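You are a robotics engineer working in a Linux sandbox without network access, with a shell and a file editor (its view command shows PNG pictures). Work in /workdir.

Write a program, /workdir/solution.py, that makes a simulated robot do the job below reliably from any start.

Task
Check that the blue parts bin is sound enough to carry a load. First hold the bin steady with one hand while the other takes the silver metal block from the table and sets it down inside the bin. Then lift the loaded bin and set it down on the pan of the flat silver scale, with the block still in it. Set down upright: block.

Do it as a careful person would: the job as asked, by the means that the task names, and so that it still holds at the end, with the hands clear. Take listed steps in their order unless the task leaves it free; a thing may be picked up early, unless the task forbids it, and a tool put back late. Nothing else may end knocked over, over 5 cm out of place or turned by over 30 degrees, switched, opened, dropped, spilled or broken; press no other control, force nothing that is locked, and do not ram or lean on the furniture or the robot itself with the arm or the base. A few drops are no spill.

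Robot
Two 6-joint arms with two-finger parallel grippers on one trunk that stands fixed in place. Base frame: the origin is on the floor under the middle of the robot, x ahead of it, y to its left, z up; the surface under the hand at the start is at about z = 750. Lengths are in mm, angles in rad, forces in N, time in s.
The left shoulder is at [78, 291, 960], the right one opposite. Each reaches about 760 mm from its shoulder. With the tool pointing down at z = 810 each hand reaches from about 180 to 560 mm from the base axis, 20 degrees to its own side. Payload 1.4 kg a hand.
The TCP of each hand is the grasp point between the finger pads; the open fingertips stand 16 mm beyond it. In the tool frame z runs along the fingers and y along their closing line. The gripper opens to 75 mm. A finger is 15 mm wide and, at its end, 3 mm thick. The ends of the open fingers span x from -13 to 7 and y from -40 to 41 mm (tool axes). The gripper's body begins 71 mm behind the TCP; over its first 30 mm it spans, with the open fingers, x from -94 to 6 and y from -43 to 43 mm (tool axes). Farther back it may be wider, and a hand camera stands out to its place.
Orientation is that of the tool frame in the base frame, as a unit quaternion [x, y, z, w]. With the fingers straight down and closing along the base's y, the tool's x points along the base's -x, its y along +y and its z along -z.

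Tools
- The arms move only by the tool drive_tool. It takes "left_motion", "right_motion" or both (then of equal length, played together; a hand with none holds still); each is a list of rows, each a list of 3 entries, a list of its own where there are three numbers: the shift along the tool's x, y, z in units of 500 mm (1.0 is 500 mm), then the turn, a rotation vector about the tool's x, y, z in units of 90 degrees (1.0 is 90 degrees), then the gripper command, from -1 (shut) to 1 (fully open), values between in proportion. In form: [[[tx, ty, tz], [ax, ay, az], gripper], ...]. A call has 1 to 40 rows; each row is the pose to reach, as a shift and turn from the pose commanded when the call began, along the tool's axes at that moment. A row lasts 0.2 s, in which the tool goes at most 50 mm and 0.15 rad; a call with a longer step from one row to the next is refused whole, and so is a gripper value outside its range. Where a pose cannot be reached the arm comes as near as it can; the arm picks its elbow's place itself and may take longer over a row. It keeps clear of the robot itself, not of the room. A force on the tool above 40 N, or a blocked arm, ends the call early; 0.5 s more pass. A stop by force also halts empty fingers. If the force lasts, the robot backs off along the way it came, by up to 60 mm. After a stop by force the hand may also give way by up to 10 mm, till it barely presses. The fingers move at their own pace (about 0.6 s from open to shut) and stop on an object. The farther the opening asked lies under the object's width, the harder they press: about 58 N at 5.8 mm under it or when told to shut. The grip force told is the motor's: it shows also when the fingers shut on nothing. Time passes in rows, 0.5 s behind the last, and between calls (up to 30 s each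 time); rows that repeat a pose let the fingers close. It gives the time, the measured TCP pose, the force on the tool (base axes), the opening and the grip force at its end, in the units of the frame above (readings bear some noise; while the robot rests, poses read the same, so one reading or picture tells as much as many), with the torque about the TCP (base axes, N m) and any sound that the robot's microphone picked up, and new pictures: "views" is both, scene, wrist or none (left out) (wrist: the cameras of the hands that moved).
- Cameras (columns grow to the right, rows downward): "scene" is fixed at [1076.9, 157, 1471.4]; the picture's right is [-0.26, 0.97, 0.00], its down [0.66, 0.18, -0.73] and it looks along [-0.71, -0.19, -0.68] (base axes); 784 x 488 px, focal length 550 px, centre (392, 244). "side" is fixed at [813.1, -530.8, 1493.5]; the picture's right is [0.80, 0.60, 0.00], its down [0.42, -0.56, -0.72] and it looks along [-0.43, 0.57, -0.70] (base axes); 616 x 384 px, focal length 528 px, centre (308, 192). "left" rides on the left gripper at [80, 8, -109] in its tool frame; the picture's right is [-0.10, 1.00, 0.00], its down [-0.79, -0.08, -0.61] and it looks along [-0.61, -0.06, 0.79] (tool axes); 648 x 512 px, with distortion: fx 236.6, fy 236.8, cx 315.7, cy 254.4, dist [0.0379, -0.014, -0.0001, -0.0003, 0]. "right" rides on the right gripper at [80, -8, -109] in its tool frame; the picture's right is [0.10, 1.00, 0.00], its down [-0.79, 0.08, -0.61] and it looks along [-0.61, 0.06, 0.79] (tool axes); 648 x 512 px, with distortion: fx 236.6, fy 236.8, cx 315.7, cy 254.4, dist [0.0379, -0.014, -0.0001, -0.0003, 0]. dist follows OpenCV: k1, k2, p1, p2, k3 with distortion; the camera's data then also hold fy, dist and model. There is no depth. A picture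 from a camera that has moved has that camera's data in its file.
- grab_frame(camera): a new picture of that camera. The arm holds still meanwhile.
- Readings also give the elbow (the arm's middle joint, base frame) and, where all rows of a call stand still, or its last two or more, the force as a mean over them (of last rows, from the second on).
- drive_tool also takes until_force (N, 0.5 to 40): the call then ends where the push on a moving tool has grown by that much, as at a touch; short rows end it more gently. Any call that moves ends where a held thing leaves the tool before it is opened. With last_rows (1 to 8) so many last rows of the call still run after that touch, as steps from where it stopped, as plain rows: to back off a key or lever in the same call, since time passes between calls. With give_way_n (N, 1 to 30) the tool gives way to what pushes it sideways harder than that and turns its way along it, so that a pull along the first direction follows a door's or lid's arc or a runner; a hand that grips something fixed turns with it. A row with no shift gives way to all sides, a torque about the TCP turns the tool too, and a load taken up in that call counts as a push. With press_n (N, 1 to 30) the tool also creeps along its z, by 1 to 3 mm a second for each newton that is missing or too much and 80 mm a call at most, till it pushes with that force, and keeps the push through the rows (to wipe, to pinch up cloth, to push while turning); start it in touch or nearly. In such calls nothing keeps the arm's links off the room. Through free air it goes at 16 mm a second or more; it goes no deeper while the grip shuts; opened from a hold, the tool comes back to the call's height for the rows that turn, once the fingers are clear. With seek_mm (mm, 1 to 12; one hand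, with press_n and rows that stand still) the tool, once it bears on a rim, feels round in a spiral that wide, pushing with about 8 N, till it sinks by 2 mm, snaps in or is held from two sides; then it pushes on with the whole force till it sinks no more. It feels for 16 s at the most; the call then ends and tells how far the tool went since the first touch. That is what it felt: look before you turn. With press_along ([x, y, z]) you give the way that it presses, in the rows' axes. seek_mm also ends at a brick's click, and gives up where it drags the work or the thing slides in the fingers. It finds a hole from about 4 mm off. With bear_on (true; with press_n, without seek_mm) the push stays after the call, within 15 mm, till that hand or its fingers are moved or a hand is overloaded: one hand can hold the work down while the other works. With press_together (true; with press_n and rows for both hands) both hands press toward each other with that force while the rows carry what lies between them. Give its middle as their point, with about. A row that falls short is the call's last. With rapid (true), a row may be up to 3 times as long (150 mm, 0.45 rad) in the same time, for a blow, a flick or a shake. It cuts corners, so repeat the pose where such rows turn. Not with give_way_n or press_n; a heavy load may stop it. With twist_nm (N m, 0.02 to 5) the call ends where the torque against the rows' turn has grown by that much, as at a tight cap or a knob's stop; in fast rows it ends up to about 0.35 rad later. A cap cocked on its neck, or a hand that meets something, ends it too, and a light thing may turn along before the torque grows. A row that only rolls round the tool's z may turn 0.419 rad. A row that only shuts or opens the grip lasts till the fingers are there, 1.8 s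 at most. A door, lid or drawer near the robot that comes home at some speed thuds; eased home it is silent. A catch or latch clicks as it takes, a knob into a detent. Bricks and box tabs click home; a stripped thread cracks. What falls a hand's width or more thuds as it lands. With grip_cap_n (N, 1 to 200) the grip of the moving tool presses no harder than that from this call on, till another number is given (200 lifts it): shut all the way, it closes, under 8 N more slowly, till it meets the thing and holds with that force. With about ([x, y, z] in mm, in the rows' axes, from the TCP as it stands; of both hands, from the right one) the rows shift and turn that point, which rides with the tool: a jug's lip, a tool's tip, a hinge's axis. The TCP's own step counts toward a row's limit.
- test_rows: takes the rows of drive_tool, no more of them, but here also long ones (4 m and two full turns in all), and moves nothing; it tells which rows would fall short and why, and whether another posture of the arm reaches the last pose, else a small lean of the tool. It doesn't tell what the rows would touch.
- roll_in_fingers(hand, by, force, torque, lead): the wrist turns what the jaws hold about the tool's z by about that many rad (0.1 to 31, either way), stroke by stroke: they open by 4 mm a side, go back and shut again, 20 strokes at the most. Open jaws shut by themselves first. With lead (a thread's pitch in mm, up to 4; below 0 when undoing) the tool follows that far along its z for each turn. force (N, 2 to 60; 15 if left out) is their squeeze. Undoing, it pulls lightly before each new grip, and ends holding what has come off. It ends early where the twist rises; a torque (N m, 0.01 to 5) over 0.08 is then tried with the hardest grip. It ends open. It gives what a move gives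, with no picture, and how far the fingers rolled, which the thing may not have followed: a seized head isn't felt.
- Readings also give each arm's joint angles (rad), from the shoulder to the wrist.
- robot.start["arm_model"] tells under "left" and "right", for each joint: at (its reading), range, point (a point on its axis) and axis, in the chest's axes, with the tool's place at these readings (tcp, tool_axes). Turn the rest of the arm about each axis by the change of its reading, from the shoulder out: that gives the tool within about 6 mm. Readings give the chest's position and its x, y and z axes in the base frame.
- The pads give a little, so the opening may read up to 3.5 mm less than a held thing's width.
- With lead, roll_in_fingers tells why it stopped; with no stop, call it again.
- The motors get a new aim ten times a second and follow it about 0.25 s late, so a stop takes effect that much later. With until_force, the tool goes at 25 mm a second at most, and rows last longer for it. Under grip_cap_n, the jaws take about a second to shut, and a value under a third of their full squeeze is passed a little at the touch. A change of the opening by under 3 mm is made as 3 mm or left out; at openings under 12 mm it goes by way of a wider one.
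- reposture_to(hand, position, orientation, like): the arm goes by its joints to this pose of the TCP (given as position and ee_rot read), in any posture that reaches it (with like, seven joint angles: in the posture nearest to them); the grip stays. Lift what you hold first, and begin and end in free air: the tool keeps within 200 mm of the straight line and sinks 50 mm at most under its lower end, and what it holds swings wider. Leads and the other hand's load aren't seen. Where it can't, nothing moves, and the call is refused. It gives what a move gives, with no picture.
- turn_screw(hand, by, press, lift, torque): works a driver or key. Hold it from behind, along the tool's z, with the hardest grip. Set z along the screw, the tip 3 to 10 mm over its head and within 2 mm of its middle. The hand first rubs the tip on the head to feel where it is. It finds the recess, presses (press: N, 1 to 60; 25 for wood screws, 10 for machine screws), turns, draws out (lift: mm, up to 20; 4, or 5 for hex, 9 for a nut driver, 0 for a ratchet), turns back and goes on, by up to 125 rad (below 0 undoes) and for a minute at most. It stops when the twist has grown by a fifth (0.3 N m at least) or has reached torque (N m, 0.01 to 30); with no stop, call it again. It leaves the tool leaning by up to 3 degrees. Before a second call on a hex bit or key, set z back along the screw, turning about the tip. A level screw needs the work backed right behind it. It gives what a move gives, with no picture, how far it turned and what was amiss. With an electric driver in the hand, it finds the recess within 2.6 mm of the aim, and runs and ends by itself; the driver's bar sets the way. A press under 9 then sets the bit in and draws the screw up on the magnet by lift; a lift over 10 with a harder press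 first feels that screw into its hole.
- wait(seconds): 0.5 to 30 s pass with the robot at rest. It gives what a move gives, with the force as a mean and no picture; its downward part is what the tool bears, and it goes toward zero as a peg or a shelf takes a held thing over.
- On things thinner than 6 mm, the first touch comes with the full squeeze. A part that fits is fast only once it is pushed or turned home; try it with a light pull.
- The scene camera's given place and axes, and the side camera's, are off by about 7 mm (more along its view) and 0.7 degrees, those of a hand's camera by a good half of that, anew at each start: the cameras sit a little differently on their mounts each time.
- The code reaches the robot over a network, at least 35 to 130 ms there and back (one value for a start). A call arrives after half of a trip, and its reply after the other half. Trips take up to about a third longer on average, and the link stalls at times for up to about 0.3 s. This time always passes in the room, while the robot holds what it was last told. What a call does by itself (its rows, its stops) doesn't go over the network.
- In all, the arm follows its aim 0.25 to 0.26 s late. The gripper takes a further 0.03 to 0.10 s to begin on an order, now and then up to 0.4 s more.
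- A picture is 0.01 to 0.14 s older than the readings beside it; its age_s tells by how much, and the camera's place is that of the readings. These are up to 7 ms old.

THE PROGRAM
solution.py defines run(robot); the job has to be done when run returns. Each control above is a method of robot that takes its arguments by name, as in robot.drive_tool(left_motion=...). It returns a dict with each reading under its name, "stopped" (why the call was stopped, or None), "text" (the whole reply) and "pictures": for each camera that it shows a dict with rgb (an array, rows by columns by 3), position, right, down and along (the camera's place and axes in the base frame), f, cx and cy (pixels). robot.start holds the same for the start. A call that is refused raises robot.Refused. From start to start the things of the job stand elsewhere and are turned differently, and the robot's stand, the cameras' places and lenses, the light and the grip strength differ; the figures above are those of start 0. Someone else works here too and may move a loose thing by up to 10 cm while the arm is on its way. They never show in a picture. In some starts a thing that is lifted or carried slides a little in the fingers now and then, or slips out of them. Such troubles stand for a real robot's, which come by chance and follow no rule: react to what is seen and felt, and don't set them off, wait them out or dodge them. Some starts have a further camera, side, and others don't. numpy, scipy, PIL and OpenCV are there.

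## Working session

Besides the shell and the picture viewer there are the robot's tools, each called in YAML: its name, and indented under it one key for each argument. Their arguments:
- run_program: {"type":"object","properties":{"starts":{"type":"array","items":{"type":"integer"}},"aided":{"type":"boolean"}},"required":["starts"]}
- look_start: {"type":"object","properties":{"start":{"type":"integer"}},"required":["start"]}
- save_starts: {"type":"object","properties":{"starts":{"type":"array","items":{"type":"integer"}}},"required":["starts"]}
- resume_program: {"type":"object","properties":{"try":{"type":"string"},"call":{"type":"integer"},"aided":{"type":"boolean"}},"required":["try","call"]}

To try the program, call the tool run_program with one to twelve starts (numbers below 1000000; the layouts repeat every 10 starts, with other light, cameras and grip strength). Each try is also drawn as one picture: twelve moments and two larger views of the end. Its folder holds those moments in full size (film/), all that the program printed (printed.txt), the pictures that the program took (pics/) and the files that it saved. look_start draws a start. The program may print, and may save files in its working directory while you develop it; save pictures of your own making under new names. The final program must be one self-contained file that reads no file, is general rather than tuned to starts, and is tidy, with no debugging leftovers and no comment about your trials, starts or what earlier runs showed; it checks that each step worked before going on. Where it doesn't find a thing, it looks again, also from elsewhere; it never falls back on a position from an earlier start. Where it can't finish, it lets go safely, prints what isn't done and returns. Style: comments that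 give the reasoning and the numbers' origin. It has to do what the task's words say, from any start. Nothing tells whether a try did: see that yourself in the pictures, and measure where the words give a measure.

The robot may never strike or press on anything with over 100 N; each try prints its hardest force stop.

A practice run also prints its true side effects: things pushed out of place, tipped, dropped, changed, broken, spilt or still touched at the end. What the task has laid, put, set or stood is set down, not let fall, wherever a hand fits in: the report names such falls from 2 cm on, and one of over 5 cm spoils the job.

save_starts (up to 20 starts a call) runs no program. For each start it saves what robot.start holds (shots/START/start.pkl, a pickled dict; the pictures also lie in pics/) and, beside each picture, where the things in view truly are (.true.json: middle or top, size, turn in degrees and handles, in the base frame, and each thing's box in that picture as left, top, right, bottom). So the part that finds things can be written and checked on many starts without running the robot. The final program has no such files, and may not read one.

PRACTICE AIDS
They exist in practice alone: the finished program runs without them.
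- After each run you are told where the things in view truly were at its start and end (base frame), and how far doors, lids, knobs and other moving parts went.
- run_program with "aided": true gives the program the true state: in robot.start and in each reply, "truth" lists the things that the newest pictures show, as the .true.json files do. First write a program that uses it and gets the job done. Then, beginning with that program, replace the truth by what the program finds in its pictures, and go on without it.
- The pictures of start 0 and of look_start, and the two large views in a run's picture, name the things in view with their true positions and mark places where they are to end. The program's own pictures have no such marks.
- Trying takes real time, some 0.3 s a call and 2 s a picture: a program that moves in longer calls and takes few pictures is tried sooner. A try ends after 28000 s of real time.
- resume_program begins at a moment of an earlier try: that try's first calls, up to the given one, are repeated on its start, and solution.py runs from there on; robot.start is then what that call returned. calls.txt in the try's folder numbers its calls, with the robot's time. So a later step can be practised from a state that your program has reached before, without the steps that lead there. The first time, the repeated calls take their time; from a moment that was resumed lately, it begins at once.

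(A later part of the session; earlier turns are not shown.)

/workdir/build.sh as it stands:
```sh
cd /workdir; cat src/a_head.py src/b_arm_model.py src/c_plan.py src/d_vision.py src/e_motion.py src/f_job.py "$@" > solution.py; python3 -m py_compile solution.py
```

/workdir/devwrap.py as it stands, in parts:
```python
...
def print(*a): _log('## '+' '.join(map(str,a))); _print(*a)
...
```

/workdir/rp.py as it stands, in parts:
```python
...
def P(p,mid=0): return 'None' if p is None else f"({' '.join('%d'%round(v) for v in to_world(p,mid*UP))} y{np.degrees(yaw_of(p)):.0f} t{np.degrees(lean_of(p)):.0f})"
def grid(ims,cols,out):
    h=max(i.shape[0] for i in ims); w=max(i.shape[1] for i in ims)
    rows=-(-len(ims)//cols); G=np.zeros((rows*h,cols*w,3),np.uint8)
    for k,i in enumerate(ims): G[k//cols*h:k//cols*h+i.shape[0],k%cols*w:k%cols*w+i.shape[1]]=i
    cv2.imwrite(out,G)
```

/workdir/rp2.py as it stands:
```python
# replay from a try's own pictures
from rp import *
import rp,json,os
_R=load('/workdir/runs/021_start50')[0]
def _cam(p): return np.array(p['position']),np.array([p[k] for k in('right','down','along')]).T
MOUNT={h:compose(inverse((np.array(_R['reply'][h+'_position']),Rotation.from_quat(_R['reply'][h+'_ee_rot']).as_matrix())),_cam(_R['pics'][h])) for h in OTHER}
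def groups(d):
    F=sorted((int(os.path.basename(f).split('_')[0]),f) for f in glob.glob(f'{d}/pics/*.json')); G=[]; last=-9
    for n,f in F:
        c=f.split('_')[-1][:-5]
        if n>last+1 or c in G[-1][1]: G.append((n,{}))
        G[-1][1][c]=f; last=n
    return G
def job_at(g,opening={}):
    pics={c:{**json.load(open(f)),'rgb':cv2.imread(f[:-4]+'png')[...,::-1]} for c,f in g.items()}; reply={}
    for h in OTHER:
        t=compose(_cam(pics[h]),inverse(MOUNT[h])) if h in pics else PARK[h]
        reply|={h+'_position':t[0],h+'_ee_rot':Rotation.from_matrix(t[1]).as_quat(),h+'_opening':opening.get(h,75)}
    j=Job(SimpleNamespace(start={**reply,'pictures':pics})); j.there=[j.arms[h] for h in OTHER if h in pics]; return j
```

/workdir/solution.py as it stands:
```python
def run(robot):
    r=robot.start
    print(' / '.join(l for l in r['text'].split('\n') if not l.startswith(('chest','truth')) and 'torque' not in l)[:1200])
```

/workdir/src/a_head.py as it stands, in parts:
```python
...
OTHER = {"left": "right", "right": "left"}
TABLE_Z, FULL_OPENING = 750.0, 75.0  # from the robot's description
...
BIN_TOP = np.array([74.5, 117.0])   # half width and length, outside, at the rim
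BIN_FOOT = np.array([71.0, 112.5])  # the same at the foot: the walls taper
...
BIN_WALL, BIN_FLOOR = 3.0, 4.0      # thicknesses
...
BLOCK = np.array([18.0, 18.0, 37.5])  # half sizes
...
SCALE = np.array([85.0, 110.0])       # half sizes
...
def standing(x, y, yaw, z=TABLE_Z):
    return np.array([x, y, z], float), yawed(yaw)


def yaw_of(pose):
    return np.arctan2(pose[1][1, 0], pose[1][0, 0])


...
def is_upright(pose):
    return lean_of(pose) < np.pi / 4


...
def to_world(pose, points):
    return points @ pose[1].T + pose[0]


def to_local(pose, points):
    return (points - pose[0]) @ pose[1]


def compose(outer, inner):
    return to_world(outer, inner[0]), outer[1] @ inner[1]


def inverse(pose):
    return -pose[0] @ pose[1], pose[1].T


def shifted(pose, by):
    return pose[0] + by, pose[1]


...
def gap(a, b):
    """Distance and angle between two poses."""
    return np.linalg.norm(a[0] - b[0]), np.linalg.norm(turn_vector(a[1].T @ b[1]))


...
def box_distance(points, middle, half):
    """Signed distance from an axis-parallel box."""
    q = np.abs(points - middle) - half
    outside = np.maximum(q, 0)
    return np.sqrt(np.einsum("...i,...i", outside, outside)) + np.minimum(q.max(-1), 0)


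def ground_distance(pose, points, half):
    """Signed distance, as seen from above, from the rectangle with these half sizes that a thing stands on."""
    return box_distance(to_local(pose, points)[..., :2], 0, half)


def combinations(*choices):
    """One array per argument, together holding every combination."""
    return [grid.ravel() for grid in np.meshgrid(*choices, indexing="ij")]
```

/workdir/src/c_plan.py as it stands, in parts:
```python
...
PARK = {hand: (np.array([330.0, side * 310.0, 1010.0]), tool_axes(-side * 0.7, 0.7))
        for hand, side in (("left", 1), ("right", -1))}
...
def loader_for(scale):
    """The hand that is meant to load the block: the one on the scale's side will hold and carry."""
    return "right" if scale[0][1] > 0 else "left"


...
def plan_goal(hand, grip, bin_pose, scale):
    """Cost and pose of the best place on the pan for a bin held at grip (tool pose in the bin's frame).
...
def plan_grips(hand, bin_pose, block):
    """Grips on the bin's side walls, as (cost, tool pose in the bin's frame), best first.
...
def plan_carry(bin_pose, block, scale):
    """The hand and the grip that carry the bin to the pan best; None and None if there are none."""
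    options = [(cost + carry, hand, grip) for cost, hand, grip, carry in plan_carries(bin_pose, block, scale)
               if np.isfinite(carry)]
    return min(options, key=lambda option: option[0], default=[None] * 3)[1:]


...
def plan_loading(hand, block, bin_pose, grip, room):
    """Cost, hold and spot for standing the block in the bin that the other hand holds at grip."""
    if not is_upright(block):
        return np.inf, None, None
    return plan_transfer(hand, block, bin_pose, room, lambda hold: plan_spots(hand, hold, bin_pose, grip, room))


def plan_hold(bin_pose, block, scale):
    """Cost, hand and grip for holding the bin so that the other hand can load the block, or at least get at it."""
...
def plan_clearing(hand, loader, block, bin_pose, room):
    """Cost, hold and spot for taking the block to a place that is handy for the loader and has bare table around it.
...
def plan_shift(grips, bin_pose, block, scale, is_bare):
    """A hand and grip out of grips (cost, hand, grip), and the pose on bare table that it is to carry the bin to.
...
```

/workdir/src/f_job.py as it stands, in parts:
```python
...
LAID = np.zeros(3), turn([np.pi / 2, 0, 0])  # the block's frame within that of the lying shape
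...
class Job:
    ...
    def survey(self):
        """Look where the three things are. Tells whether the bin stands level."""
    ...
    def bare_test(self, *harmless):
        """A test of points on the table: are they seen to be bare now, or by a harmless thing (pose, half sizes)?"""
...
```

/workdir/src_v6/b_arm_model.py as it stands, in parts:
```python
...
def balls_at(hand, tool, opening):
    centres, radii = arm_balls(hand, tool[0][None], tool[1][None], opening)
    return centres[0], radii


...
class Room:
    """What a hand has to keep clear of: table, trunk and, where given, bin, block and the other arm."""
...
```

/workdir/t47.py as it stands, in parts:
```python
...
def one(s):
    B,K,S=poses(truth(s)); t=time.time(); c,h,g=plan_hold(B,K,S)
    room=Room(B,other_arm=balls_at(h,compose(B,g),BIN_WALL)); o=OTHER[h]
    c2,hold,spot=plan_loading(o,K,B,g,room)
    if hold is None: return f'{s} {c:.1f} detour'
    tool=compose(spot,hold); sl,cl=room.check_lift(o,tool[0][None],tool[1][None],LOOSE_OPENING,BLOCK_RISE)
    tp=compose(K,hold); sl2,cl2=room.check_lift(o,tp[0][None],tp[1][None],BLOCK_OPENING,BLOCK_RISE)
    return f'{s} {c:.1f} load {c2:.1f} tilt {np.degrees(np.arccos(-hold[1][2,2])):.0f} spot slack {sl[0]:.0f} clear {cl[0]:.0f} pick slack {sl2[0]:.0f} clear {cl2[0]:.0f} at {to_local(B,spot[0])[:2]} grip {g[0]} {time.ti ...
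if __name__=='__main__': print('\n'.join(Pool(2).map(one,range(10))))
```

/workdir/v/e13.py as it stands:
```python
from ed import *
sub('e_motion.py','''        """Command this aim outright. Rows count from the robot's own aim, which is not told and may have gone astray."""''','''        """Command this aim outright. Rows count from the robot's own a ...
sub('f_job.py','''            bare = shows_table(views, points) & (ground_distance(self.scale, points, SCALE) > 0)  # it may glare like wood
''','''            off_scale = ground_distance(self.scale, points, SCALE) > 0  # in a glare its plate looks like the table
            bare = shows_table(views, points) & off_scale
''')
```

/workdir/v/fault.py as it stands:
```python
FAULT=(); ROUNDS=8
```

```bash
cd /workdir/v && sed -i "s/'e_motion.py'/'e_motion'/; s/'f_job.py'/'f_job'/" e13.py && python3 e13.py; cd ..; awk 'length>120{print FILENAME": "FNR}' src/*.py; sed -n 200,480p src/d_vision.py; cat rp.py
```

```text
BLOCK_SHAPE, LYING_SHAPE = block_model(BLOCK), block_model(BLOCK[[0, 2, 1]])


def bin_hits(bin_pose, eye, rays):
    """For each ray from eye, after how many of its lengths it meets the bin (inf if it does not)."""
    eye, rays = to_local(bin_pose, eye), rays @ bin_pose[1]
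    corners = BIN_WALLS - eye
    normals = np.cross(corners[:, 1] - corners[:, 0], corners[:, 2] - corners[:, 1])
    sides = np.einsum("wck,nk->nwc", np.cross(corners, np.roll(corners, -1, axis=1)), rays)
    depth = (normals * corners[:, 0]).sum(1) / (rays @ normals.T + 1e-9)
    inside = (sides > 0).all(2) | (sides < 0).all(2)
    return np.where(inside & (depth > 0), depth, np.inf).min(1)


def colour_scores(view, shape, places, axes):
    """For arrays of poses, how surely the thing's top is metal and the table around it is not."""
    top, around = (view.project(places[:, None] + points @ axes.transpose(0, 2, 1))
                   for points in (shape.top, shape.around))
    metal, other = (view.look_up(image, pixels).sum(1) / np.maximum(view.shows(pixels).sum(1), 3)
                    for image, pixels in ((view.metal, top), (view.other, around)))
    return np.clip(2.5 * metal - 1.25, 0, 1) * np.clip(4 * other - 0.6, 0, 1)


def edge_scores(view, shape, places, axes, blur):
    """For arrays of poses, how much of the thing's visible edges the picture shows (1 at best)."""
    grain, scores = view.grain(shape, blur), [np.zeros(0)]
    for first in range(0, len(places), 1000):  # in batches, to bound the memory
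        place, back = places[first:first + 1000, None], axes[first:first + 1000].transpose(0, 2, 1)
        points = place + shape.points @ back
        eye = ((view.pose[0] - place) @ back.transpose(0, 2, 1))[:, 0]
        a, b = (eye @ normals.T > (shape.points * normals).sum(1) for normals in shape.normals)
        pixels = view.project(points)
        way = (view.project(points + shape.directions @ back) - pixels).view(complex)[..., 0] + 1e-9
        # Within the bin all is blue, so only its outline counts.
        length = np.minimum(np.abs(way), 5) * shape.weights * (a ^ b if shape is BIN_SHAPE else a | b)
        match = (view.look_up(grain, pixels) * way.conj() / way).real
        # A hidden edge is neither for nor against a pose; it counts half as a missing one.
        scores.append((match * length).sum(1) / ((1 + view.shows(pixels)) / 2 * length + 1e-6).sum(1))
    return np.concatenate(scores)


def find_edges(view, shape, pose, reach):
    """Look across the thing's visible edges, up to reach pixels each way, for the edge in the picture.

    Gives the points looked from (thing's frame), the direction across, the pixel found and its weight.
    """
    eye, points = view.pose[0], to_world(pose, shape.points)
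    if shape is BIN_SHAPE:
        # On the outline, a ray passing 2 mm aside meets the bin on one side only.
        aside = np.cross(points - eye, shape.directions @ pose[1].T)
        aside *= 2 / np.linalg.norm(aside, axis=1, keepdims=True)
        a, b = (np.isfinite(bin_hits(pose, eye, points + s * aside - eye)) for s in (1, -1))
        used, sign = a ^ b, np.where(a, 1, -1)
    else:
        sight = to_local(pose, eye) - shape.points
        used, sign = np.any([(sight * normals).sum(1) > 0 for normals in shape.normals], axis=0), 1
    pixels = view.project(points)
    way = view.project(points + shape.directions @ pose[1].T) - pixels
    across = (sign * np.array([-way[:, 1], way[:, 0]]) / (np.linalg.norm(way, axis=1) + 1e-9)).T
    used &= view.shows(pixels - 3 * across) & view.shows(pixels + 3 * across)
    pixels, across = pixels[used], across[used]

    offsets = np.arange(-reach - 1.0, reach + 1.1, 0.5)
    line = pixels[:, None] + offsets[:, None] * across[:, None]
    profiles = sample(view.light, line), sample(view.chill, line)
    light, chill = (profile[:, 4:] - profile[:, :-4] for profile in profiles)
    strength = np.hypot(light, 3 * chill)
    if shape is BIN_SHAPE:  # a step towards blue; seen at a slant, a wall mirrors the table and looks grey
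        before, after = (sample(view.warmth, line[:, 2:-2] + s * across[:, None]) for s in (-3, 3))
        strength = 3 * np.maximum(chill, 0) * ((before > -0.2) & (after < 0.03) & (before - after > 0.1))
    strength *= view.shows(line[:, 2:-2])
    peaks = np.pad((strength[:, 1:-1] >= strength[:, :-2]) & (strength[:, 1:-1] > strength[:, 2:]), ((0, 0), (1, 1)))
    clear = peaks * strength**2 / (strength**2 + 0.1**2)
    best = (clear * np.exp(-(offsets[2:-2] / reach) ** 2)).argmax(1)
    rows = np.arange(len(best))
    return shape.points[used], across, line[rows, best + 2], clear[rows, best]


def fit(things, views, reaches=(10, 7, 5, 3, 2, 2)):
    """Move things and cameras, each within its leeway, till the edges lie on those in the pictures.

    things are (shape, pose, leeway). Gives their poses and the share of each one's edges
    found in each view; the views keep their new errors. Edges are sought within reaches (mm).
    """
    prior = np.array([np.zeros(6)] * len(things) + [view.expected for view in views])
    leeway = np.array([thing[2] for thing in things] + [view.leeway for view in views])
    state = np.array([np.zeros(6)] * len(things) + [view.error for view in views])
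    shares = np.zeros((len(things), len(views)))
    for span in reaches:
        normal, gradient = np.eye(state.size), ((prior - state) / leeway).ravel()
        for (t, (shape, start, _)), (v, view) in itertools.product(enumerate(things), enumerate(views, len(things))):
            reach = round(np.clip(span * view.magnification(start[0]), 3, 30))
            local, across, found, weight = find_edges(view, shape, corrected(start, state[t], start[0]), reach)

            def misses(change):
                points = to_world(corrected(start, state[t] + change[:6], start[0]), local)
                camera = corrected(view.given, state[v] + change[6:], view.pivot)
                return ((found - view.project(points, camera)) * across).sum(1)

            miss = misses(np.zeros(12))
            slopes = np.array([(miss - misses(change)) * 100 for change in np.diag(np.r_[leeway[t], leeway[v]]) / 100])
            shares[t, v - len(things)] = (weight * (np.abs(miss) < 1.6)).sum() / (len(miss) + 5)
            # Far misses are mostly other edges. The errors of neighbouring points go together,
            # so each counts as good to 2 pixels only.
            weight = weight / (1 + (2 * miss / reach) ** 2) ** 2 / 2**2
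            index = np.r_[6 * t:6 * t + 6, 6 * v:6 * v + 6]
            normal[np.ix_(index, index)] += slopes * weight @ slopes.T
            gradient[index] += slopes * weight @ miss
        state += np.linalg.solve(normal, gradient).reshape(-1, 6) * leeway
        for view, error in zip(views, state[len(things):]):
            view.error = error.copy()
    return [corrected(pose, error, pose[0]) for (_, pose, _), error in zip(things, state)], shares


def search(shape, views, base, reach, step, turns, allowed=None):
    """Try the thing at shifts of up to reach and at turns about the vertical, from the pose base.

    Finds the pose that the views together like best, and gives for each view the
    score and the pose of its own best match within its camera's leeway of that.
    """
    offsets = step * np.arange(-(reach // step), reach // step + 1.0)
    dx, dy, index = combinations(offsets, offsets, np.arange(len(turns)))
    places, axes = base[0] + np.c_[dx, dy, 0 * dx], (yawed(turns) @ base[1])[index]
    spots = places[::len(turns)]
    free = allowed(spots) if allowed else True
    expected = np.linalg.norm(spots - base[0], axis=1) < 35
    size, total, volumes = (len(offsets), len(offsets), len(turns)), 0, []
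    for view in views:
        # First the cheap test: however it is turned, the thing's core has its colour.
        # Near where it is expected, the core may as well be hidden.
        pixels = view.project(spots[:, None] + shape.core)
        core = view.look_up(view.blue if shape is BIN_SHAPE else view.metal, pixels).sum(1)
        likely = core >= 0.5 * ~expected + 0.55 * view.shows(pixels).sum(1)
        tried = np.flatnonzero(np.repeat(free & likely, len(turns)))
        colours = np.ones(len(tried)) if shape is BIN_SHAPE else colour_scores(view, shape, places[tried], axes[tried])
        alive, volume = tried[colours > 0], np.zeros(len(places))
        blur = np.clip(0.5 * step * view.magnification(base[0]), 1.3, 6)  # half a step of the search
        volume[alive] = colours[colours > 0] * edge_scores(view, shape, places[alive], axes[alive], blur)
        cells = round(1.5 * view.doubt(base[0]) / step)
        volumes.append((volume.reshape(size), cells))
        # Any picture has chance matches of about 0.25; only what is beyond that adds up.
        excess, width = np.maximum(volume - 0.25, 0).reshape(size), 2 * cells + 1
        nearby = maximum_filter(excess, (width, width, 3), mode=("nearest", "nearest", "wrap"))
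        total = total + nearby + excess / width**2
    (x, y, k), matches = np.unravel_index(total.argmax(), size), []
    for volume, cells in volumes:
        near = [np.clip(np.arange(i - cells, i + cells + 1), 0, len(offsets) - 1) for i in (x, y)]
        xs, ys, ks = combinations(*near, [k - 1, k, k + 1])
        scores = volume[xs, ys, ks % len(turns)]  # after all its turns a shape looks as it did at first
        own = scores.argmax()
        angle = turns[0] + ks[own] * (turns[1] - turns[0])
        matches.append((scores[own], (base[0] + [offsets[xs[own]], offsets[ys[own]], 0], yawed(angle) @ base[1])))
    return matches


Sighting = namedtuple("Sighting", "score pose views")
NOTHING = Sighting(0.0, None, [])
SEEN = 0.42  # true matches score 0.45 to 0.9, chance ones up to 0.4
QUARTER_TURNS, END_OVER_END = yawed(np.arange(4) * np.pi / 2), turn([np.pi, 0, 0])
LEVEL = np.array([20, 20, 0.01, 1e-4, 1e-4, 0.2])  # leeway of a thing that rests on something level
KNOWN = spread(0.01, 1e-4)                         # and of one that is taken as known


def best_of(sightings):
    return max(sightings, key=lambda sighting: sighting.score)


def search_camera(shape, view, pose):
    """Try many errors of a camera, ever closer round the best; gives that score and where the thing then seems to be.

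    A hand's camera may be tipped by several degrees, which no level pose of a large thing close by makes up for.
    """
    draws, best = np.random.default_rng(0).standard_normal((800, 6)), np.zeros(6)
    for width, blur in ((1.3, 6), (0.5, 3.5), (0.2, 2)):
        errors = best + width * view.leeway * draws
        axes = turn(errors[:, 3:])
        places, axes = view.pivot + axes @ (pose[0] - view.pivot) + errors[:, :3], axes @ pose[1]
        scores = edge_scores(view, shape, places, axes, blur) - 0.006 * ((errors / view.leeway) ** 2).sum(1)
        best = errors[scores.argmax()]
    return scores.max(), corrected(pose, best, view.pivot)


def locate(shape, views, base, reach, step, turns, allowed=None):
    """Search for a thing, then fit it and the cameras that see it. The score adds up over these views."""
    matches = search(shape, views, base, reach, step, np.asarray(turns) * DEG, allowed)
    trust = [score**3 / view.doubt(base[0]) * (score > SEEN) for view, (score, _) in zip(views, matches)]
    if not max(trust):
        return NOTHING
    pose, scores = matches[np.argmax(trust)][1], {}
    for view, (score, own) in zip(views, matches):
        if shape is BIN_SHAPE and view.camera in OTHER:
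            score, own = search_camera(shape, view, pose)
        if score > SEEN:
            view = copy(view)
            view.align(own, pose)
            scores[view] = score
    (pose,), (shares,) = fit([(shape, pose, LEVEL)], list(scores))
    # A hand is mostly 2 to 6 degrees off its reading: a match that needs far more is false, as is one lost in the fit.
    seen = [view for view, share in zip(scores, shares) if share > 0.25 and np.linalg.norm(view.error[3:]) < 9 * DEG]
    return Sighting(0.25 + sum(scores[view] - 0.25 for view in seen), pose, seen) if seen else NOTHING


def display_first(views, scale):
    """The scale's outline is the same both ways round; the end with display and button has far more edges."""
    x, y = combinations(np.arange(-40.0, 66.0, 4.0), np.arange(-98.0, -73.0, 4.0))
    strip, votes = np.c_[x, y, np.full(len(x), SCALE_HEIGHT)], 0.0
    for view in views:
        busy = np.abs(view.grain(SCALE_SHAPE, 1.0))
        for way in (1, -1):
            pixels = view.project(to_world(scale, strip * [way, way, 1]))
            votes += way * (view.look_up(busy, pixels) - 0.12 * view.shows(pixels)).sum()
    return scale if votes > 0 else (scale[0], scale[1] @ yawed(np.pi))


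def scale_uncovered(view, scale, bin_pose):
    """The share of the scale's plate in place of which the view shows wood."""
    x, y = combinations(*(np.linspace(-half, half, 12) for half in SCALE - 12))
    plate, eye = to_world(scale, np.c_[x, y, np.full(len(x), SCALE_HEIGHT)]), view.pose[0]
    in_sight = np.isinf(bin_hits(bin_pose, eye, plate - eye))  # the bin's label has the colour of wood
    return (view.look_up(view.wood, view.project(plate)) * in_sight).mean()


def same_way(found, before):
    """Of the eight frames that fit the found block, the one that goes best with its pose before."""
    top = before[1][:, 2]
    if abs(top @ found[1][:, 2]) < 0.5:  # the upper end of a toppled block points the way it went
        top = np.sign(top[2]) * (found[0] - before[0]) * [1, 1, 0] + UP
    axes = found[1] if top @ found[1][:, 2] > 0 else found[1] @ END_OVER_END
    return found[0], max(axes @ QUARTER_TURNS, key=lambda axes: np.trace(axes.T @ before[1]))


def long_faces(block):
    """The poses of the block's four long faces: origin in the face's middle, y its outward normal."""
    return [(block[0] + BLOCK[1] * axes[:, 1], axes) for axes in block[1] @ QUARTER_TURNS]


def read_face(view, face):
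    """How much of the variation on a long face a label explains: above zero towards +z, below towards -z.

    The label is a lighter or darker patch with a dark line of text. None where the face is not well seen.
    """
    sight = to_local(face, view.pose[0])
    squareness = sight[1] / np.linalg.norm(sight)
    detail = squareness * view.magnification(face[0])  # pixels per mm
    x, z = combinations(np.arange(-14.0, 15.0), np.arange(-21.0, 22.0))
    pixels = view.project(to_world(face, np.c_[x, 0 * x, z]))
    if squareness < 0.35 or detail < 0.2 or view.shows(pixels).mean() < 0.95:
        return None
    light, plain = sample(view.light, pixels), [np.ones(len(x)), x, z, z**2]

    def regress(columns):
        weights = np.linalg.lstsq(np.transpose(columns), light, rcond=None)[0]
        return weights, np.mean((light - weights @ columns) ** 2)

    def patch(half, middle):  # as blurred as in the picture
        return np.prod([1 + np.tanh((h - np.abs(q)) * detail) for h, q in zip(half, (x, z - middle))], axis=0) / 4

    variation, scores = regress(plain)[1], [0.0]
    for end, off in itertools.product((1, -1), (-3, -1.5, 0, 1.5, 3)):  # the pose may be off by some mm
        weights, rest = regress(plain + [patch(half, end * LABEL_RISE + off) for half in (LABEL, LABEL_TEXT)])
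        if weights[-1] < 0:
            scores.append(end * (variation - rest) / (variation + 0.015**2))  # 0.015: the pictures' grain
    return max(scores, key=abs)


def follow(shape, views, guesses, leeway):
    """Fit a thing that may be off the ground from each guess, the likeliest first; scores the share of edges found."""
    best = NOTHING
    for guess in guesses:
        copies = [copy(view) for view in views]
        (pose,), shares = fit([(shape, guess, leeway)], copies, (24, 18, 13, 10, 7, 5, 3, 2))
        score = np.sort(shares[0])[-2:].mean()  # one view of several may have it hidden
        if score > best.score + 0.04:
            best = Sighting(score, pose, copies)
    return best


def shows_table(views, points):
    """For an array of points at the table's height, whether one of the views has wood there."""
    return np.any([view.look_up(view.other * (view.warmth > -0.02) * (view.warmth < 0.4), view.project(points)) > 0.6
                   for view in views], axis=0)
# offline replay helpers
import time,sys,pickle,glob
exec(''.join(open(f'/workdir/src/{n}.py').read() for n in('a_head','b_arm_model','c_plan','d_vision','e_motion','f_job')))
from mont import mont
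np.set_printoptions(precision=1,suppress=True,linewidth=200)
class FakeRobot:
    def __init__(s,rec):
        s.pics={c:{**p,'rgb':cv2.imdecode(p['rgb'],1)} for c,p in rec['pics'].items()}
        s.start={**rec['reply'],'pictures':s.pics}
    def grab_frame(s,camera): raise KeyError(camera)
def load(d):
    R=pickle.load(open(d+'/rec.pkl','rb'))
    for i,r in enumerate(R):
        if r['pics'] is None: r['pics']=R[i-1]['pics']
    return R
def job_of(rec):
    j=Job(FakeRobot(rec))
    for n,p in rec['pre'].items(): setattr(j,n,p)
    for c,(e,l) in rec['mounts'].items():
        if c in j.cameras.mounts: j.cameras.mounts[c].error=e; j.cameras.mounts[c].leeway=l
    for h,g in rec['grips'].items(): j.arms[h].grip=g
    j.holder=rec['holder'] and j.arms[rec['holder']]
    return j
def view(j,c):
    v=j.cameras.view(c); v.rgb=j.link.pictures[c]['rgb']; return v
def draw(v,things,zoom=1,crop=None,shade=True):
    im=np.ascontiguousarray(v.rgb[...,::-1]).copy()
    if shade: im[~v.open]=im[~v.open]*[1,.6,1]
    im=cv2.resize(im,None,fx=zoom,fy=zoom,interpolation=cv2.INTER_CUBIC)
    for shape,pose in things:
        l,a,f,w=find_edges(v,shape,pose,3)
        for q,ww in zip(v.project(to_world(pose,l)),w):
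            cv2.circle(im,tuple(np.round((q+.5)*zoom-.5).astype(int).tolist()),1,(0,255,0) if ww>.5 else (0,0,255),-1)
    if crop is not None:
        c=np.clip(v.project(crop[0]),crop[1],v.size-crop[1]); a=((c-crop[1])*zoom).astype(int); n=int(2*crop[1]*zoom)
        im=im[a[1]:a[1]+n,a[0]:a[0]+n]
    return im
def tc(rec,name):
    t=rec['truth'][{'bin':'blue parts bin','block':'short test block','scale':'parts scale pan'}[name]]
    return np.array(t.get('centre',t.get('top')),float)
def P(p,mid=0): return 'None' if p is None else f"({' '.join('%d'%round(v) for v in to_world(p,mid*UP))} y{np.degrees(yaw_of(p)):.0f} t{np.degrees(lean_of(p)):.0f})"
def grid(ims,cols,out):
    h=max(i.shape[0] for i in ims); w=max(i.shape[1] for i in ims)
    rows=-(-len(ims)//cols); G=np.zeros((rows*h,cols*w,3),np.uint8)
    for k,i in enumerate(ims): G[k//cols*h:k//cols*h+i.shape[0],k%cols*w:k%cols*w+i.shape[1]]=i
    cv2.imwrite(out,G)
```

```bash
cd /workdir && export OMP_NUM_THREADS=1 OPENBLAS_NUM_THREADS=1 && cat t47.py; ls runs | tail -30; cat > t48.py <<'EOF'
from rp2 import *
for s in range(100,110):
    j=job_at(groups(f'runs/022_start{s}')[0][1]); j.look_at=lambda *a:False; j.park=lambda a:None
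    try: j.survey()
    except Exception as e: print(s,'survey',repr(e)); continue
    print(s,P(j.bin,62),P(j.block),P(j.scale))
    bare=j.bare_test((j.bin,BIN_TOP-10),(j.block,BLOCK+5))
    def go(tag,b,k):
        t=time.time()
        grips=[(c+2,h,g) for h in OTHER for c,g in plan_grips(h,b,k)]
        h,g,goal=plan_shift(grips,b,k,j.scale,bare)
        extra=''
        if goal is not None:
            k2=k if not ground_distance(b,k[0],BIN_FOOT)<0 else compose(goal,compose(inverse(b),k))
            extra=f"shift {(goal[0]-b[0]).round()} room {ground_distance(goal,k2[0],BIN_TOP):.0f} scale {ground_distance(j.scale,goal[0],SCALE):.0f} hold {plan_hold(goal,k2,j.scale)[0]:.1f}"
        print('   ',tag,len(grips),h,extra,f'{time.time()-t:.1f}s')
    for tag,off in (('-x',[-100,0]),('+x',[100,0]),('-y',[0,-140]),('+y',[0,140])):
        k=to_world(j.bin,np.r_[off,37.5]),j.block[1]
        if ground_distance(j.scale,k[0],SCALE)<20: continue
        go(tag+f' hold0 {plan_hold(j.bin,k,j.scale)[0]:.1f}',j.bin,k)
    b=standing(*to_world(j.scale,PAN)[:2],yaw_of(j.bin),TABLE_Z+18)
    go('on scale',b,(to_world(b,np.r_[0,0,22.]),b[1]@LAID[1]))
EOF
timeout 550 python3 t48.py
```

```text
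# loading plans of the ten layouts
from rp import *
from dev import poses,truth
from multiprocessing import Pool
def one(s):
    B,K,S=poses(truth(s)); t=time.time(); c,h,g=plan_hold(B,K,S)
    room=Room(B,other_arm=balls_at(h,compose(B,g),BIN_WALL)); o=OTHER[h]
    c2,hold,spot=plan_loading(o,K,B,g,room)
    if hold is None: return f'{s} {c:.1f} detour'
    tool=compose(spot,hold); sl,cl=room.check_lift(o,tool[0][None],tool[1][None],LOOSE_OPENING,BLOCK_RISE)
    tp=compose(K,hold); sl2,cl2=room.check_lift(o,tp[0][None],tp[1][None],BLOCK_OPENING,BLOCK_RISE)
    return f'{s} {c:.1f} load {c2:.1f} tilt {np.degrees(np.arccos(-hold[1][2,2])):.0f} spot slack {sl[0]:.0f} clear {cl[0]:.0f} pick slack {sl2[0]:.0f} clear {cl2[0]:.0f} at {to_local(B,spot[0])[:2]} grip {g[0]} {time.time()-t:.1f}s'
if __name__=='__main__': print('\n'.join(Pool(2).map(one,range(10))))
020_start43
020_start44
020_start45
020_start46
020_start47
020_start48
020_start49
021_start49
021_start50
021_start51
021_start52
021_start53
021_start54
021_start55
021_start56
022_start100
022_start101
022_start102
022_start103
022_start104
022_start105
022_start106
022_start107
022_start108
022_start109
023_start104
023_start107
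024_start7
025_start104
026_start107
100 (486 -36 812 y-103 t0) (276 -113 788 y-33 t0) (660 162 750 y-135 t0)
    -x hold0 inf 91 right shift [-105. -135.    0.] room 181 scale 348 hold 34.5 2.4s
    +x hold0 inf 91 left shift [-45.  75.   0.] room 88 scale 156 hold 5.7 3.1s
    -y hold0 inf 91 right shift [ 45. -45.   0.] room 77 scale 178 hold 38.1 1.5s
    +y hold0 inf 91 right shift [-165.  -30.    0.] room 176 scale 315 hold inf 0.6s
    on scale 30 left shift [-210. -150.  -18.] room -74 scale 169 hold inf 0.9s
101 (523 32 812 y21 t0) (267 -54 787 y3 t0) (665 226 750 y-135 t0)
    -x hold0 inf 58 None  0.2s
    +x hold0 inf 58 left shift [-150.  -45.    0.] room 182 scale 291 hold 40.1 1.9s
    -y hold0 inf 58 left shift [-240.  -75.    0.] room 181 scale 375 hold 4.5 1.3s
    +y hold0 inf 58 left shift [-120. -180.    0.] room 180 scale 365 hold 38.1 4.7s
    on scale 10 left shift [-225. -210.  -18.] room -74 scale 223 hold inf 0.7s
102 (548 -20 812 y28 t0) (466 -170 788 y-11 t0) (691 122 750 y-135 t0)
    -x hold0 inf 30 None  0.2s
    +x hold0 inf 30 left shift [-135.  -75.    0.] room 180 scale 265 hold inf 0.5s
    -y hold0 inf 30 left shift [-225. -105.    0.] room 177 scale 350 hold 5.1 0.8s
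    +y hold0 inf 30 left shift [-195. -150.    0.] room 180 scale 361 hold 38.2 5.3s
    on scale 8 left shift [-225. -135.  -18.] room -74 scale 169 hold inf 0.6s
103 (413 -58 812 y-160 t0) (225 -271 788 y29 t0) (661 88 750 y-135 t0)
    -x hold0 inf 91 right shift [-150.  -45.    0.] room 182 scale 333 hold 3.2 0.7s
    +x hold0 inf 91 left shift [45. 60.  0.] room 89 scale 119 hold 5.0 2.4s
    -y hold0 inf 91 right shift [-120. -180.    0.] room 180 scale 405 hold 14.4 4.0s
    +y hold0 35.1 91 left shift [-60.  75.   0.] room 114 scale 191 hold 4.1 1.5s
    on scale 12 left shift [-210.  -90.  -18.] room -74 scale 127 hold inf 0.7s
104 (485 -57 812 y77 t0) (351 -188 787 y33 t0) (659 156 750 y-135 t0)
    -x hold0 inf 79 left shift [-60. 105.   0.] room 114 scale 157 hold 5.4 2.1s
    +x hold0 inf 79 right shift [-105. -135.    0.] room 181 scale 359 hold 34.8 2.2s
    -y hold0 inf 79 right shift [-165.    0.    0.] room 184 scale 306 hold 31.7 1.2s
    +y hold0 inf 79 right shift [ 45. -15.   0.] room 70 scale 168 hold 37.0 1.0s
    on scale 23 left shift [-210. -150.  -18.] room -74 scale 170 hold inf 0.6s
105 (434 -13 812 y-115 t0) (254 -94 787 y4 t0) (657 158 750 y-135 t0)
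    -x hold0 inf 98 right shift [ -75. -135.    0.] room 180 scale 342 hold 34.0 4.2s
    +x hold0 inf 98 left shift [15. 60.  0.] room 86 scale 141 hold 5.7 2.9s
    -y hold0 inf 98 right shift [-105. -225.    0.] room 176 scale 427 hold 34.3 2.0s
    +y hold0 inf 98 left shift [-180. -135.    0.] room 178 scale 417 hold 40.4 0.6s
    on scale 29 left shift [-210. -150.  -18.] room -74 scale 170 hold inf 0.7s
106 (463 18 812 y35 t0) (265 -89 787 y14 t0) (662 167 750 y-135 t0)
    -x hold0 inf 73 None  0.3s
    +x hold0 inf 73 left shift [-135.  -75.    0.] room 179 scale 310 hold 38.6 4.2s
    -y hold0 inf 73 left shift [-210. -135.    0.] room 178 scale 405 hold 5.2 1.6s
    +y hold0 inf 73 left shift [-135. -195.    0.] room 181 scale 394 hold 38.1 5.7s
    on scale 14 left shift [-210. -165.  -18.] room -74 scale 180 hold inf 0.6s
107 (436 -66 812 y-97 t0) (481 -198 787 y-41 t0) (557 183 750 y-90 t0)
    -x hold0 inf 100 right shift [ -90. -150.    0.] room 185 scale 330 hold 6.4 1.1s
    +x hold0 inf 100 left shift [-150.  165.    0.] room 179 scale 161 hold 30.2 3.8s
    -y hold0 inf 100 right shift [ 90. -15.   0.] room 114 scale 179 hold 30.9 2.0s
    +y hold0 inf 100 left shift [-150.   60.    0.] room 179 scale 192 hold 31.0 1.4s
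    on scale 47 left shift [-105. -195.  -18.] room -74 scale 110 hold inf 0.8s
108 (458 -41 812 y-158 t0) (327 -157 787 y9 t0) (710 112 750 y-135 t0)
    -x hold0 inf 84 right shift [-135.  -75.    0.] room 179 scale 350 hold 13.2 2.4s
    +x hold0 inf 84 left shift [60. 30.  0.] room 92 scale 138 hold 7.8 1.8s
    -y hold0 inf 84 right shift [-165. -165.    0.] room 181 scale 435 hold 13.1 5.5s
    +y hold0 inf 84 left shift [-30.  60.   0.] room 90 scale 182 hold 6.5 1.2s
    on scale 4 left shift [-240. -135.  -18.] room -74 scale 180 hold inf 0.7s
109 (474 6 812 y-132 t0) (313 -154 787 y5 t0) (666 160 750 y-135 t0)
    -x hold0 inf 86 right shift [-120. -105.    0.] room 184 scale 319 hold 17.5 4.2s
    +x hold0 inf 86 left shift [15. 60.  0.] room 80 scale 107 hold 8.4 2.7s
    -y hold0 inf 86 right shift [-165. -195.    0.] room 183 scale 414 hold 36.9 4.9s
    +y hold0 inf 86 right shift [-210. -120.    0.] room 184 scale 393 hold 5.9 1.4s
    on scale 21 left shift [-210. -165.  -18.] room -74 scale 180 hold inf 0.9s
```

```bash
cd /workdir && export OMP_NUM_THREADS=1 OPENBLAS_NUM_THREADS=1 && cat > t49.py <<'EOF'
from rp2 import *
ims=[]
for s in (101,102,106):
    j=job_at(groups(f'runs/022_start{s}')[0][1]); j.look_at=lambda *a:False; j.park=lambda a:None
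    j.survey()
    is_bare=j.bare_test((j.bin,BIN_TOP-10),(j.block,BLOCK+5))
    block=to_world(j.bin,np.r_[-100,0,37.5]),j.block[1]; bin_pose=j.bin; scale=j.scale
    level=bin_pose
    shifts = np.transpose(combinations(*[np.arange(-255.0, 256.0, 15.0)] * 2, [0]))
    foot = np.transpose(combinations(*(np.linspace(-half, half, 15) for half in BIN_FOOT + 15), [0]))
    foot = to_world(level, foot) + shifts[:, None]
    free = (is_bare(foot).mean(1) > 0.97) & (ground_distance(scale, foot, SCALE).min(1) > 10)
    roomy = [ground_distance(level, block[0] - share * shifts, BIN_TOP) for share in np.linspace(0, 1, 9)]
    f2= np.min(roomy, axis=0) >= np.minimum(roomy[0], 70)
    print(s,free.sum(),f2.sum(),(free&f2).sum(),shifts[free&f2][:,:2].astype(int).tolist()[:30],roomy[-1][free&f2].round()[:30])
    X,Y=np.meshgrid(np.arange(900,0,-3.),np.arange(500,-500,-3.),indexing='ij'); pts=np.stack([X,Y,0*X+750],-1)
    im=np.repeat((is_bare(pts)*200).astype(np.uint8)[...,None],3,2)
    im[np.abs(ground_distance(bin_pose,pts,BIN_TOP))<3]=(255,0,0); im[np.abs(ground_distance(scale,pts,SCALE))<3]=(0,255,0); im[ground_distance(block,pts,BLOCK[:2])<0]=(0,0,255)
    ims.append(im)
grid(ims,3,'v/a.png')
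EOF
python3 t49.py
```

```text
101 303 613 62 [[0, 0], [0, 15], [15, -30], [15, -15], [15, 0], [30, -75], [30, -60], [30, -45], [30, -30], [30, -15], [45, -90], [45, -75], [45, -60], [45, -45], [45, -30], [60, -75], [60, -60], [60, -45], [75, -75], [75, -60], [90, -75], [105, -105], [105, -90], [120, -105], [135, -120], [135, -105], [150, -150], [150, -135], [150, -120], [150, -105]] [ 25.  31.  29.  34.  40.  27.  32.  38.  43.  48.  36.  41.  46.  52.  57.  55.  60.  66.  69.  74.  83.  88.  92. 103. 117. 118. 136. 133. 132. 133.]
102 399 613 78 [[45, -75], [60, -105], [60, -90], [75, -135], [75, -120], [75, -105], [90, -165], [90, -150], [90, -135], [90, -120], [105, -165], [105, -150], [105, -135], [120, -165], [120, -150], [135, -180], [135, -165], [150, -210], [150, -195], [150, -180], [150, -165], [165, -240], [165, -225], [165, -210], [165, -195], [165, -180], [165, -165], [165, -150], [180, -240], [180, -225]] [ 31.  30.  37.  48.  44.  45.  77.  68.  62.  58.  88.  81.  76. 101.  95. 122. 115. 151. 143. 135. 128. 182. 173. 163. 155. 148. 142. 138. 194. 184.]
106 303 613 34 [[-30, 45], [0, 0], [45, -60], [45, -45], [60, -75], [60, -60], [75, -105], [75, -90], [90, -120], [90, -105], [165, -165], [165, -150], [180, -180], [180, -165], [180, -150], [180, -135], [195, -195], [195, -180], [195, -165], [195, -150], [195, -135], [210, -195], [210, -180], [210, -165], [210, -150], [225, -195], [225, -180], [225, -165], [240, -180], [240, -165]] [ 27.  25.  28.  36.  31.  40.  29.  35.  44.  44. 130. 125. 151. 144. 139. 136. 171. 164. 158. 154. 150. 184. 178. 172. 168. 197. 192. 187. 206. 201.]
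```

View /workdir/v/a.png

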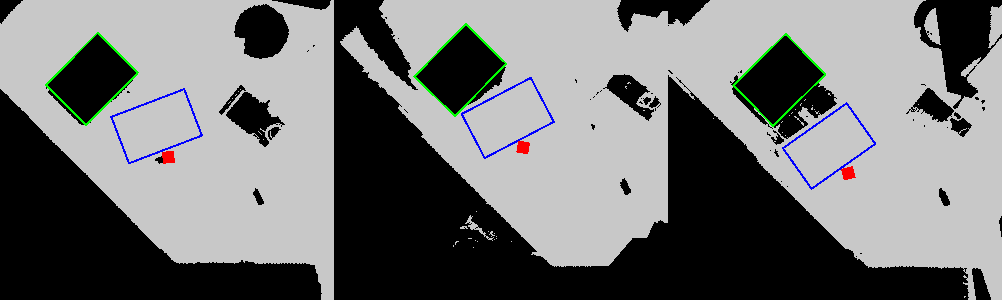

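```bash
cd /workdir && export OMP_NUM_THREADS=1 OPENBLAS_NUM_THREADS=1 && cat > t50.py <<'EOF'
# plan-level simulation of the decision chain after random moves / falls
from rp2 import *
from multiprocessing import Pool
def chain(j,B,K,bare0):
    S=j.scale; steps=[]
    def bare_with(*harm):
        def f(p):
            b=bare0(p)&(ground_distance(B,p,BIN_TOP+5)>0)&(ground_distance(K,p,BLOCK[:2]+5)>0)
            for pose,half in harm: b|=box_distance(to_local(pose,p)[...,:len(half)],0,half)<25
            return b
        return f
    for _ in range(6):
        c,h,g=plan_hold(B,K,S); arms=list(OTHER); other={a:balls_at(OTHER[a],PARK[OTHER[a]],75) for a in OTHER}
        tries=[(arms,other)]
        if h:
            hb=balls_at(h,compose(B,g),BIN_WALL); o=OTHER[h]
            c2,hold,spot=plan_loading(o,K,B,g,Room(B,other_arm=hb))
            if hold is not None:
                ok=np.isfinite(plan_goal(h,g,B,S)[0]) or plan_carry(B,spot,S)[0]
                return steps+['load'] if ok else steps+['NOCARRY']
            tries.insert(0,([o],{o:hb}))
        done=False
        for arms,other in tries:
            plans=[plan_clearing(a,loader_for(S),K,B,Room(B,None,other[a],bare_with((K,BLOCK+5)))) for a in arms]
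            _,hold,spot=min(plans,key=lambda p:p[0])
            if hold is not None and (not is_upright(K) or gap(spot,K)[0]>45):
                K=spot; steps.append('clear'); done=True; break
        if done: continue
        inside=ground_distance(B,K[0],BIN_FOOT)<0
        if inside and is_upright(K): return steps+['accept']
        grips=[(c+2,h,g) for h in OTHER for c,g in plan_grips(h,B,K)]
        h,g,goal=plan_shift(grips,B,K,S,bare_with((B,BIN_TOP-10)))
        if goal is None: return steps+['STUCK']
        if inside: K=compose(goal,compose(inverse(B),K))
        B=goal; steps.append('shift')
    return steps+['LOOP']
def one(s):
    rng=np.random.default_rng(s); out=[]
    j=job_at(groups(f'runs/022_start{s}')[0][1]); j.look_at=lambda *a:False; j.park=lambda a:None; j.survey()
    bare0=j.bare_test((j.bin,BIN_TOP+10),(j.block,BLOCK+15))
    for kind in KINDS:
        n=0
        while n<N:
            B,K=j.bin,j.block; a=rng.uniform(0,2*np.pi); d=np.array([np.cos(a),np.sin(a),0])
            if kind=='block': K=shifted(K,rng.uniform(70,100)*d)
            if kind=='bin': B=shifted(B,rng.uniform(70,100)*d)
            if kind=='topple':
                p=K[0]+rng.uniform(0,.5)*(B[0]-K[0])+rng.uniform(20,70)*d; K=compose(standing(*p[:2],rng.uniform(0,6.3),TABLE_Z+18),LAID)
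            if kind=='inside': K=compose(standing(*to_world(B,np.r_[rng.uniform(-45,45),rng.uniform(-85,85),0])[:2],rng.uniform(0,6.3),TABLE_Z+22),LAID)
            cs=to_world(K,np.transpose(combinations(*[[-1,0,1]]*3))*BLOCK)
            foot=to_world(B,np.transpose(combinations(np.linspace(-1,1,7),np.linspace(-1,1,9),[0]))*np.r_[BIN_TOP,0])
            if kind=='inside':
                if ground_distance(B,cs,BIN_FOOT-3).max()>0: continue
            elif ground_distance(B,cs,BIN_TOP).min()<2 or ground_distance(j.scale,np.r_[cs,foot],SCALE).min()<2 or K[0][0]<160: continue
            if kind=='bin' and bare0(foot).mean()<.9: continue
            n+=1; out.append((s,kind,chain(j,B,K,bare0),B,K))
    return out
KINDS=sys.argv[2:]; N=int(sys.argv[1])
if __name__=='__main__':
    R=sum(Pool(2).map(one,range(100,110),chunksize=1),[]); pickle.dump(R,open('v/chain_'+'_'.join(KINDS)+'.pkl','wb'))
    import collections
    for kind in KINDS: print(kind,collections.Counter(' '.join(r[2]) for r in R if r[1]==kind).most_common())
    for r in R:
        if r[2][-1].isupper() and r[1]!='inside': print(r[:3],P(r[3]),P(r[4]),to_local(r[3],r[4][0]))
EOF
nohup python3 t50.py 6 block bin topple inside > v/t50.txt 2>&1 &
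echo "FAULT=()" > v/fault.py; sh build.sh devwrap.py v/fault.py; wc -l solution.py
```

```text
1926 solution.py
```

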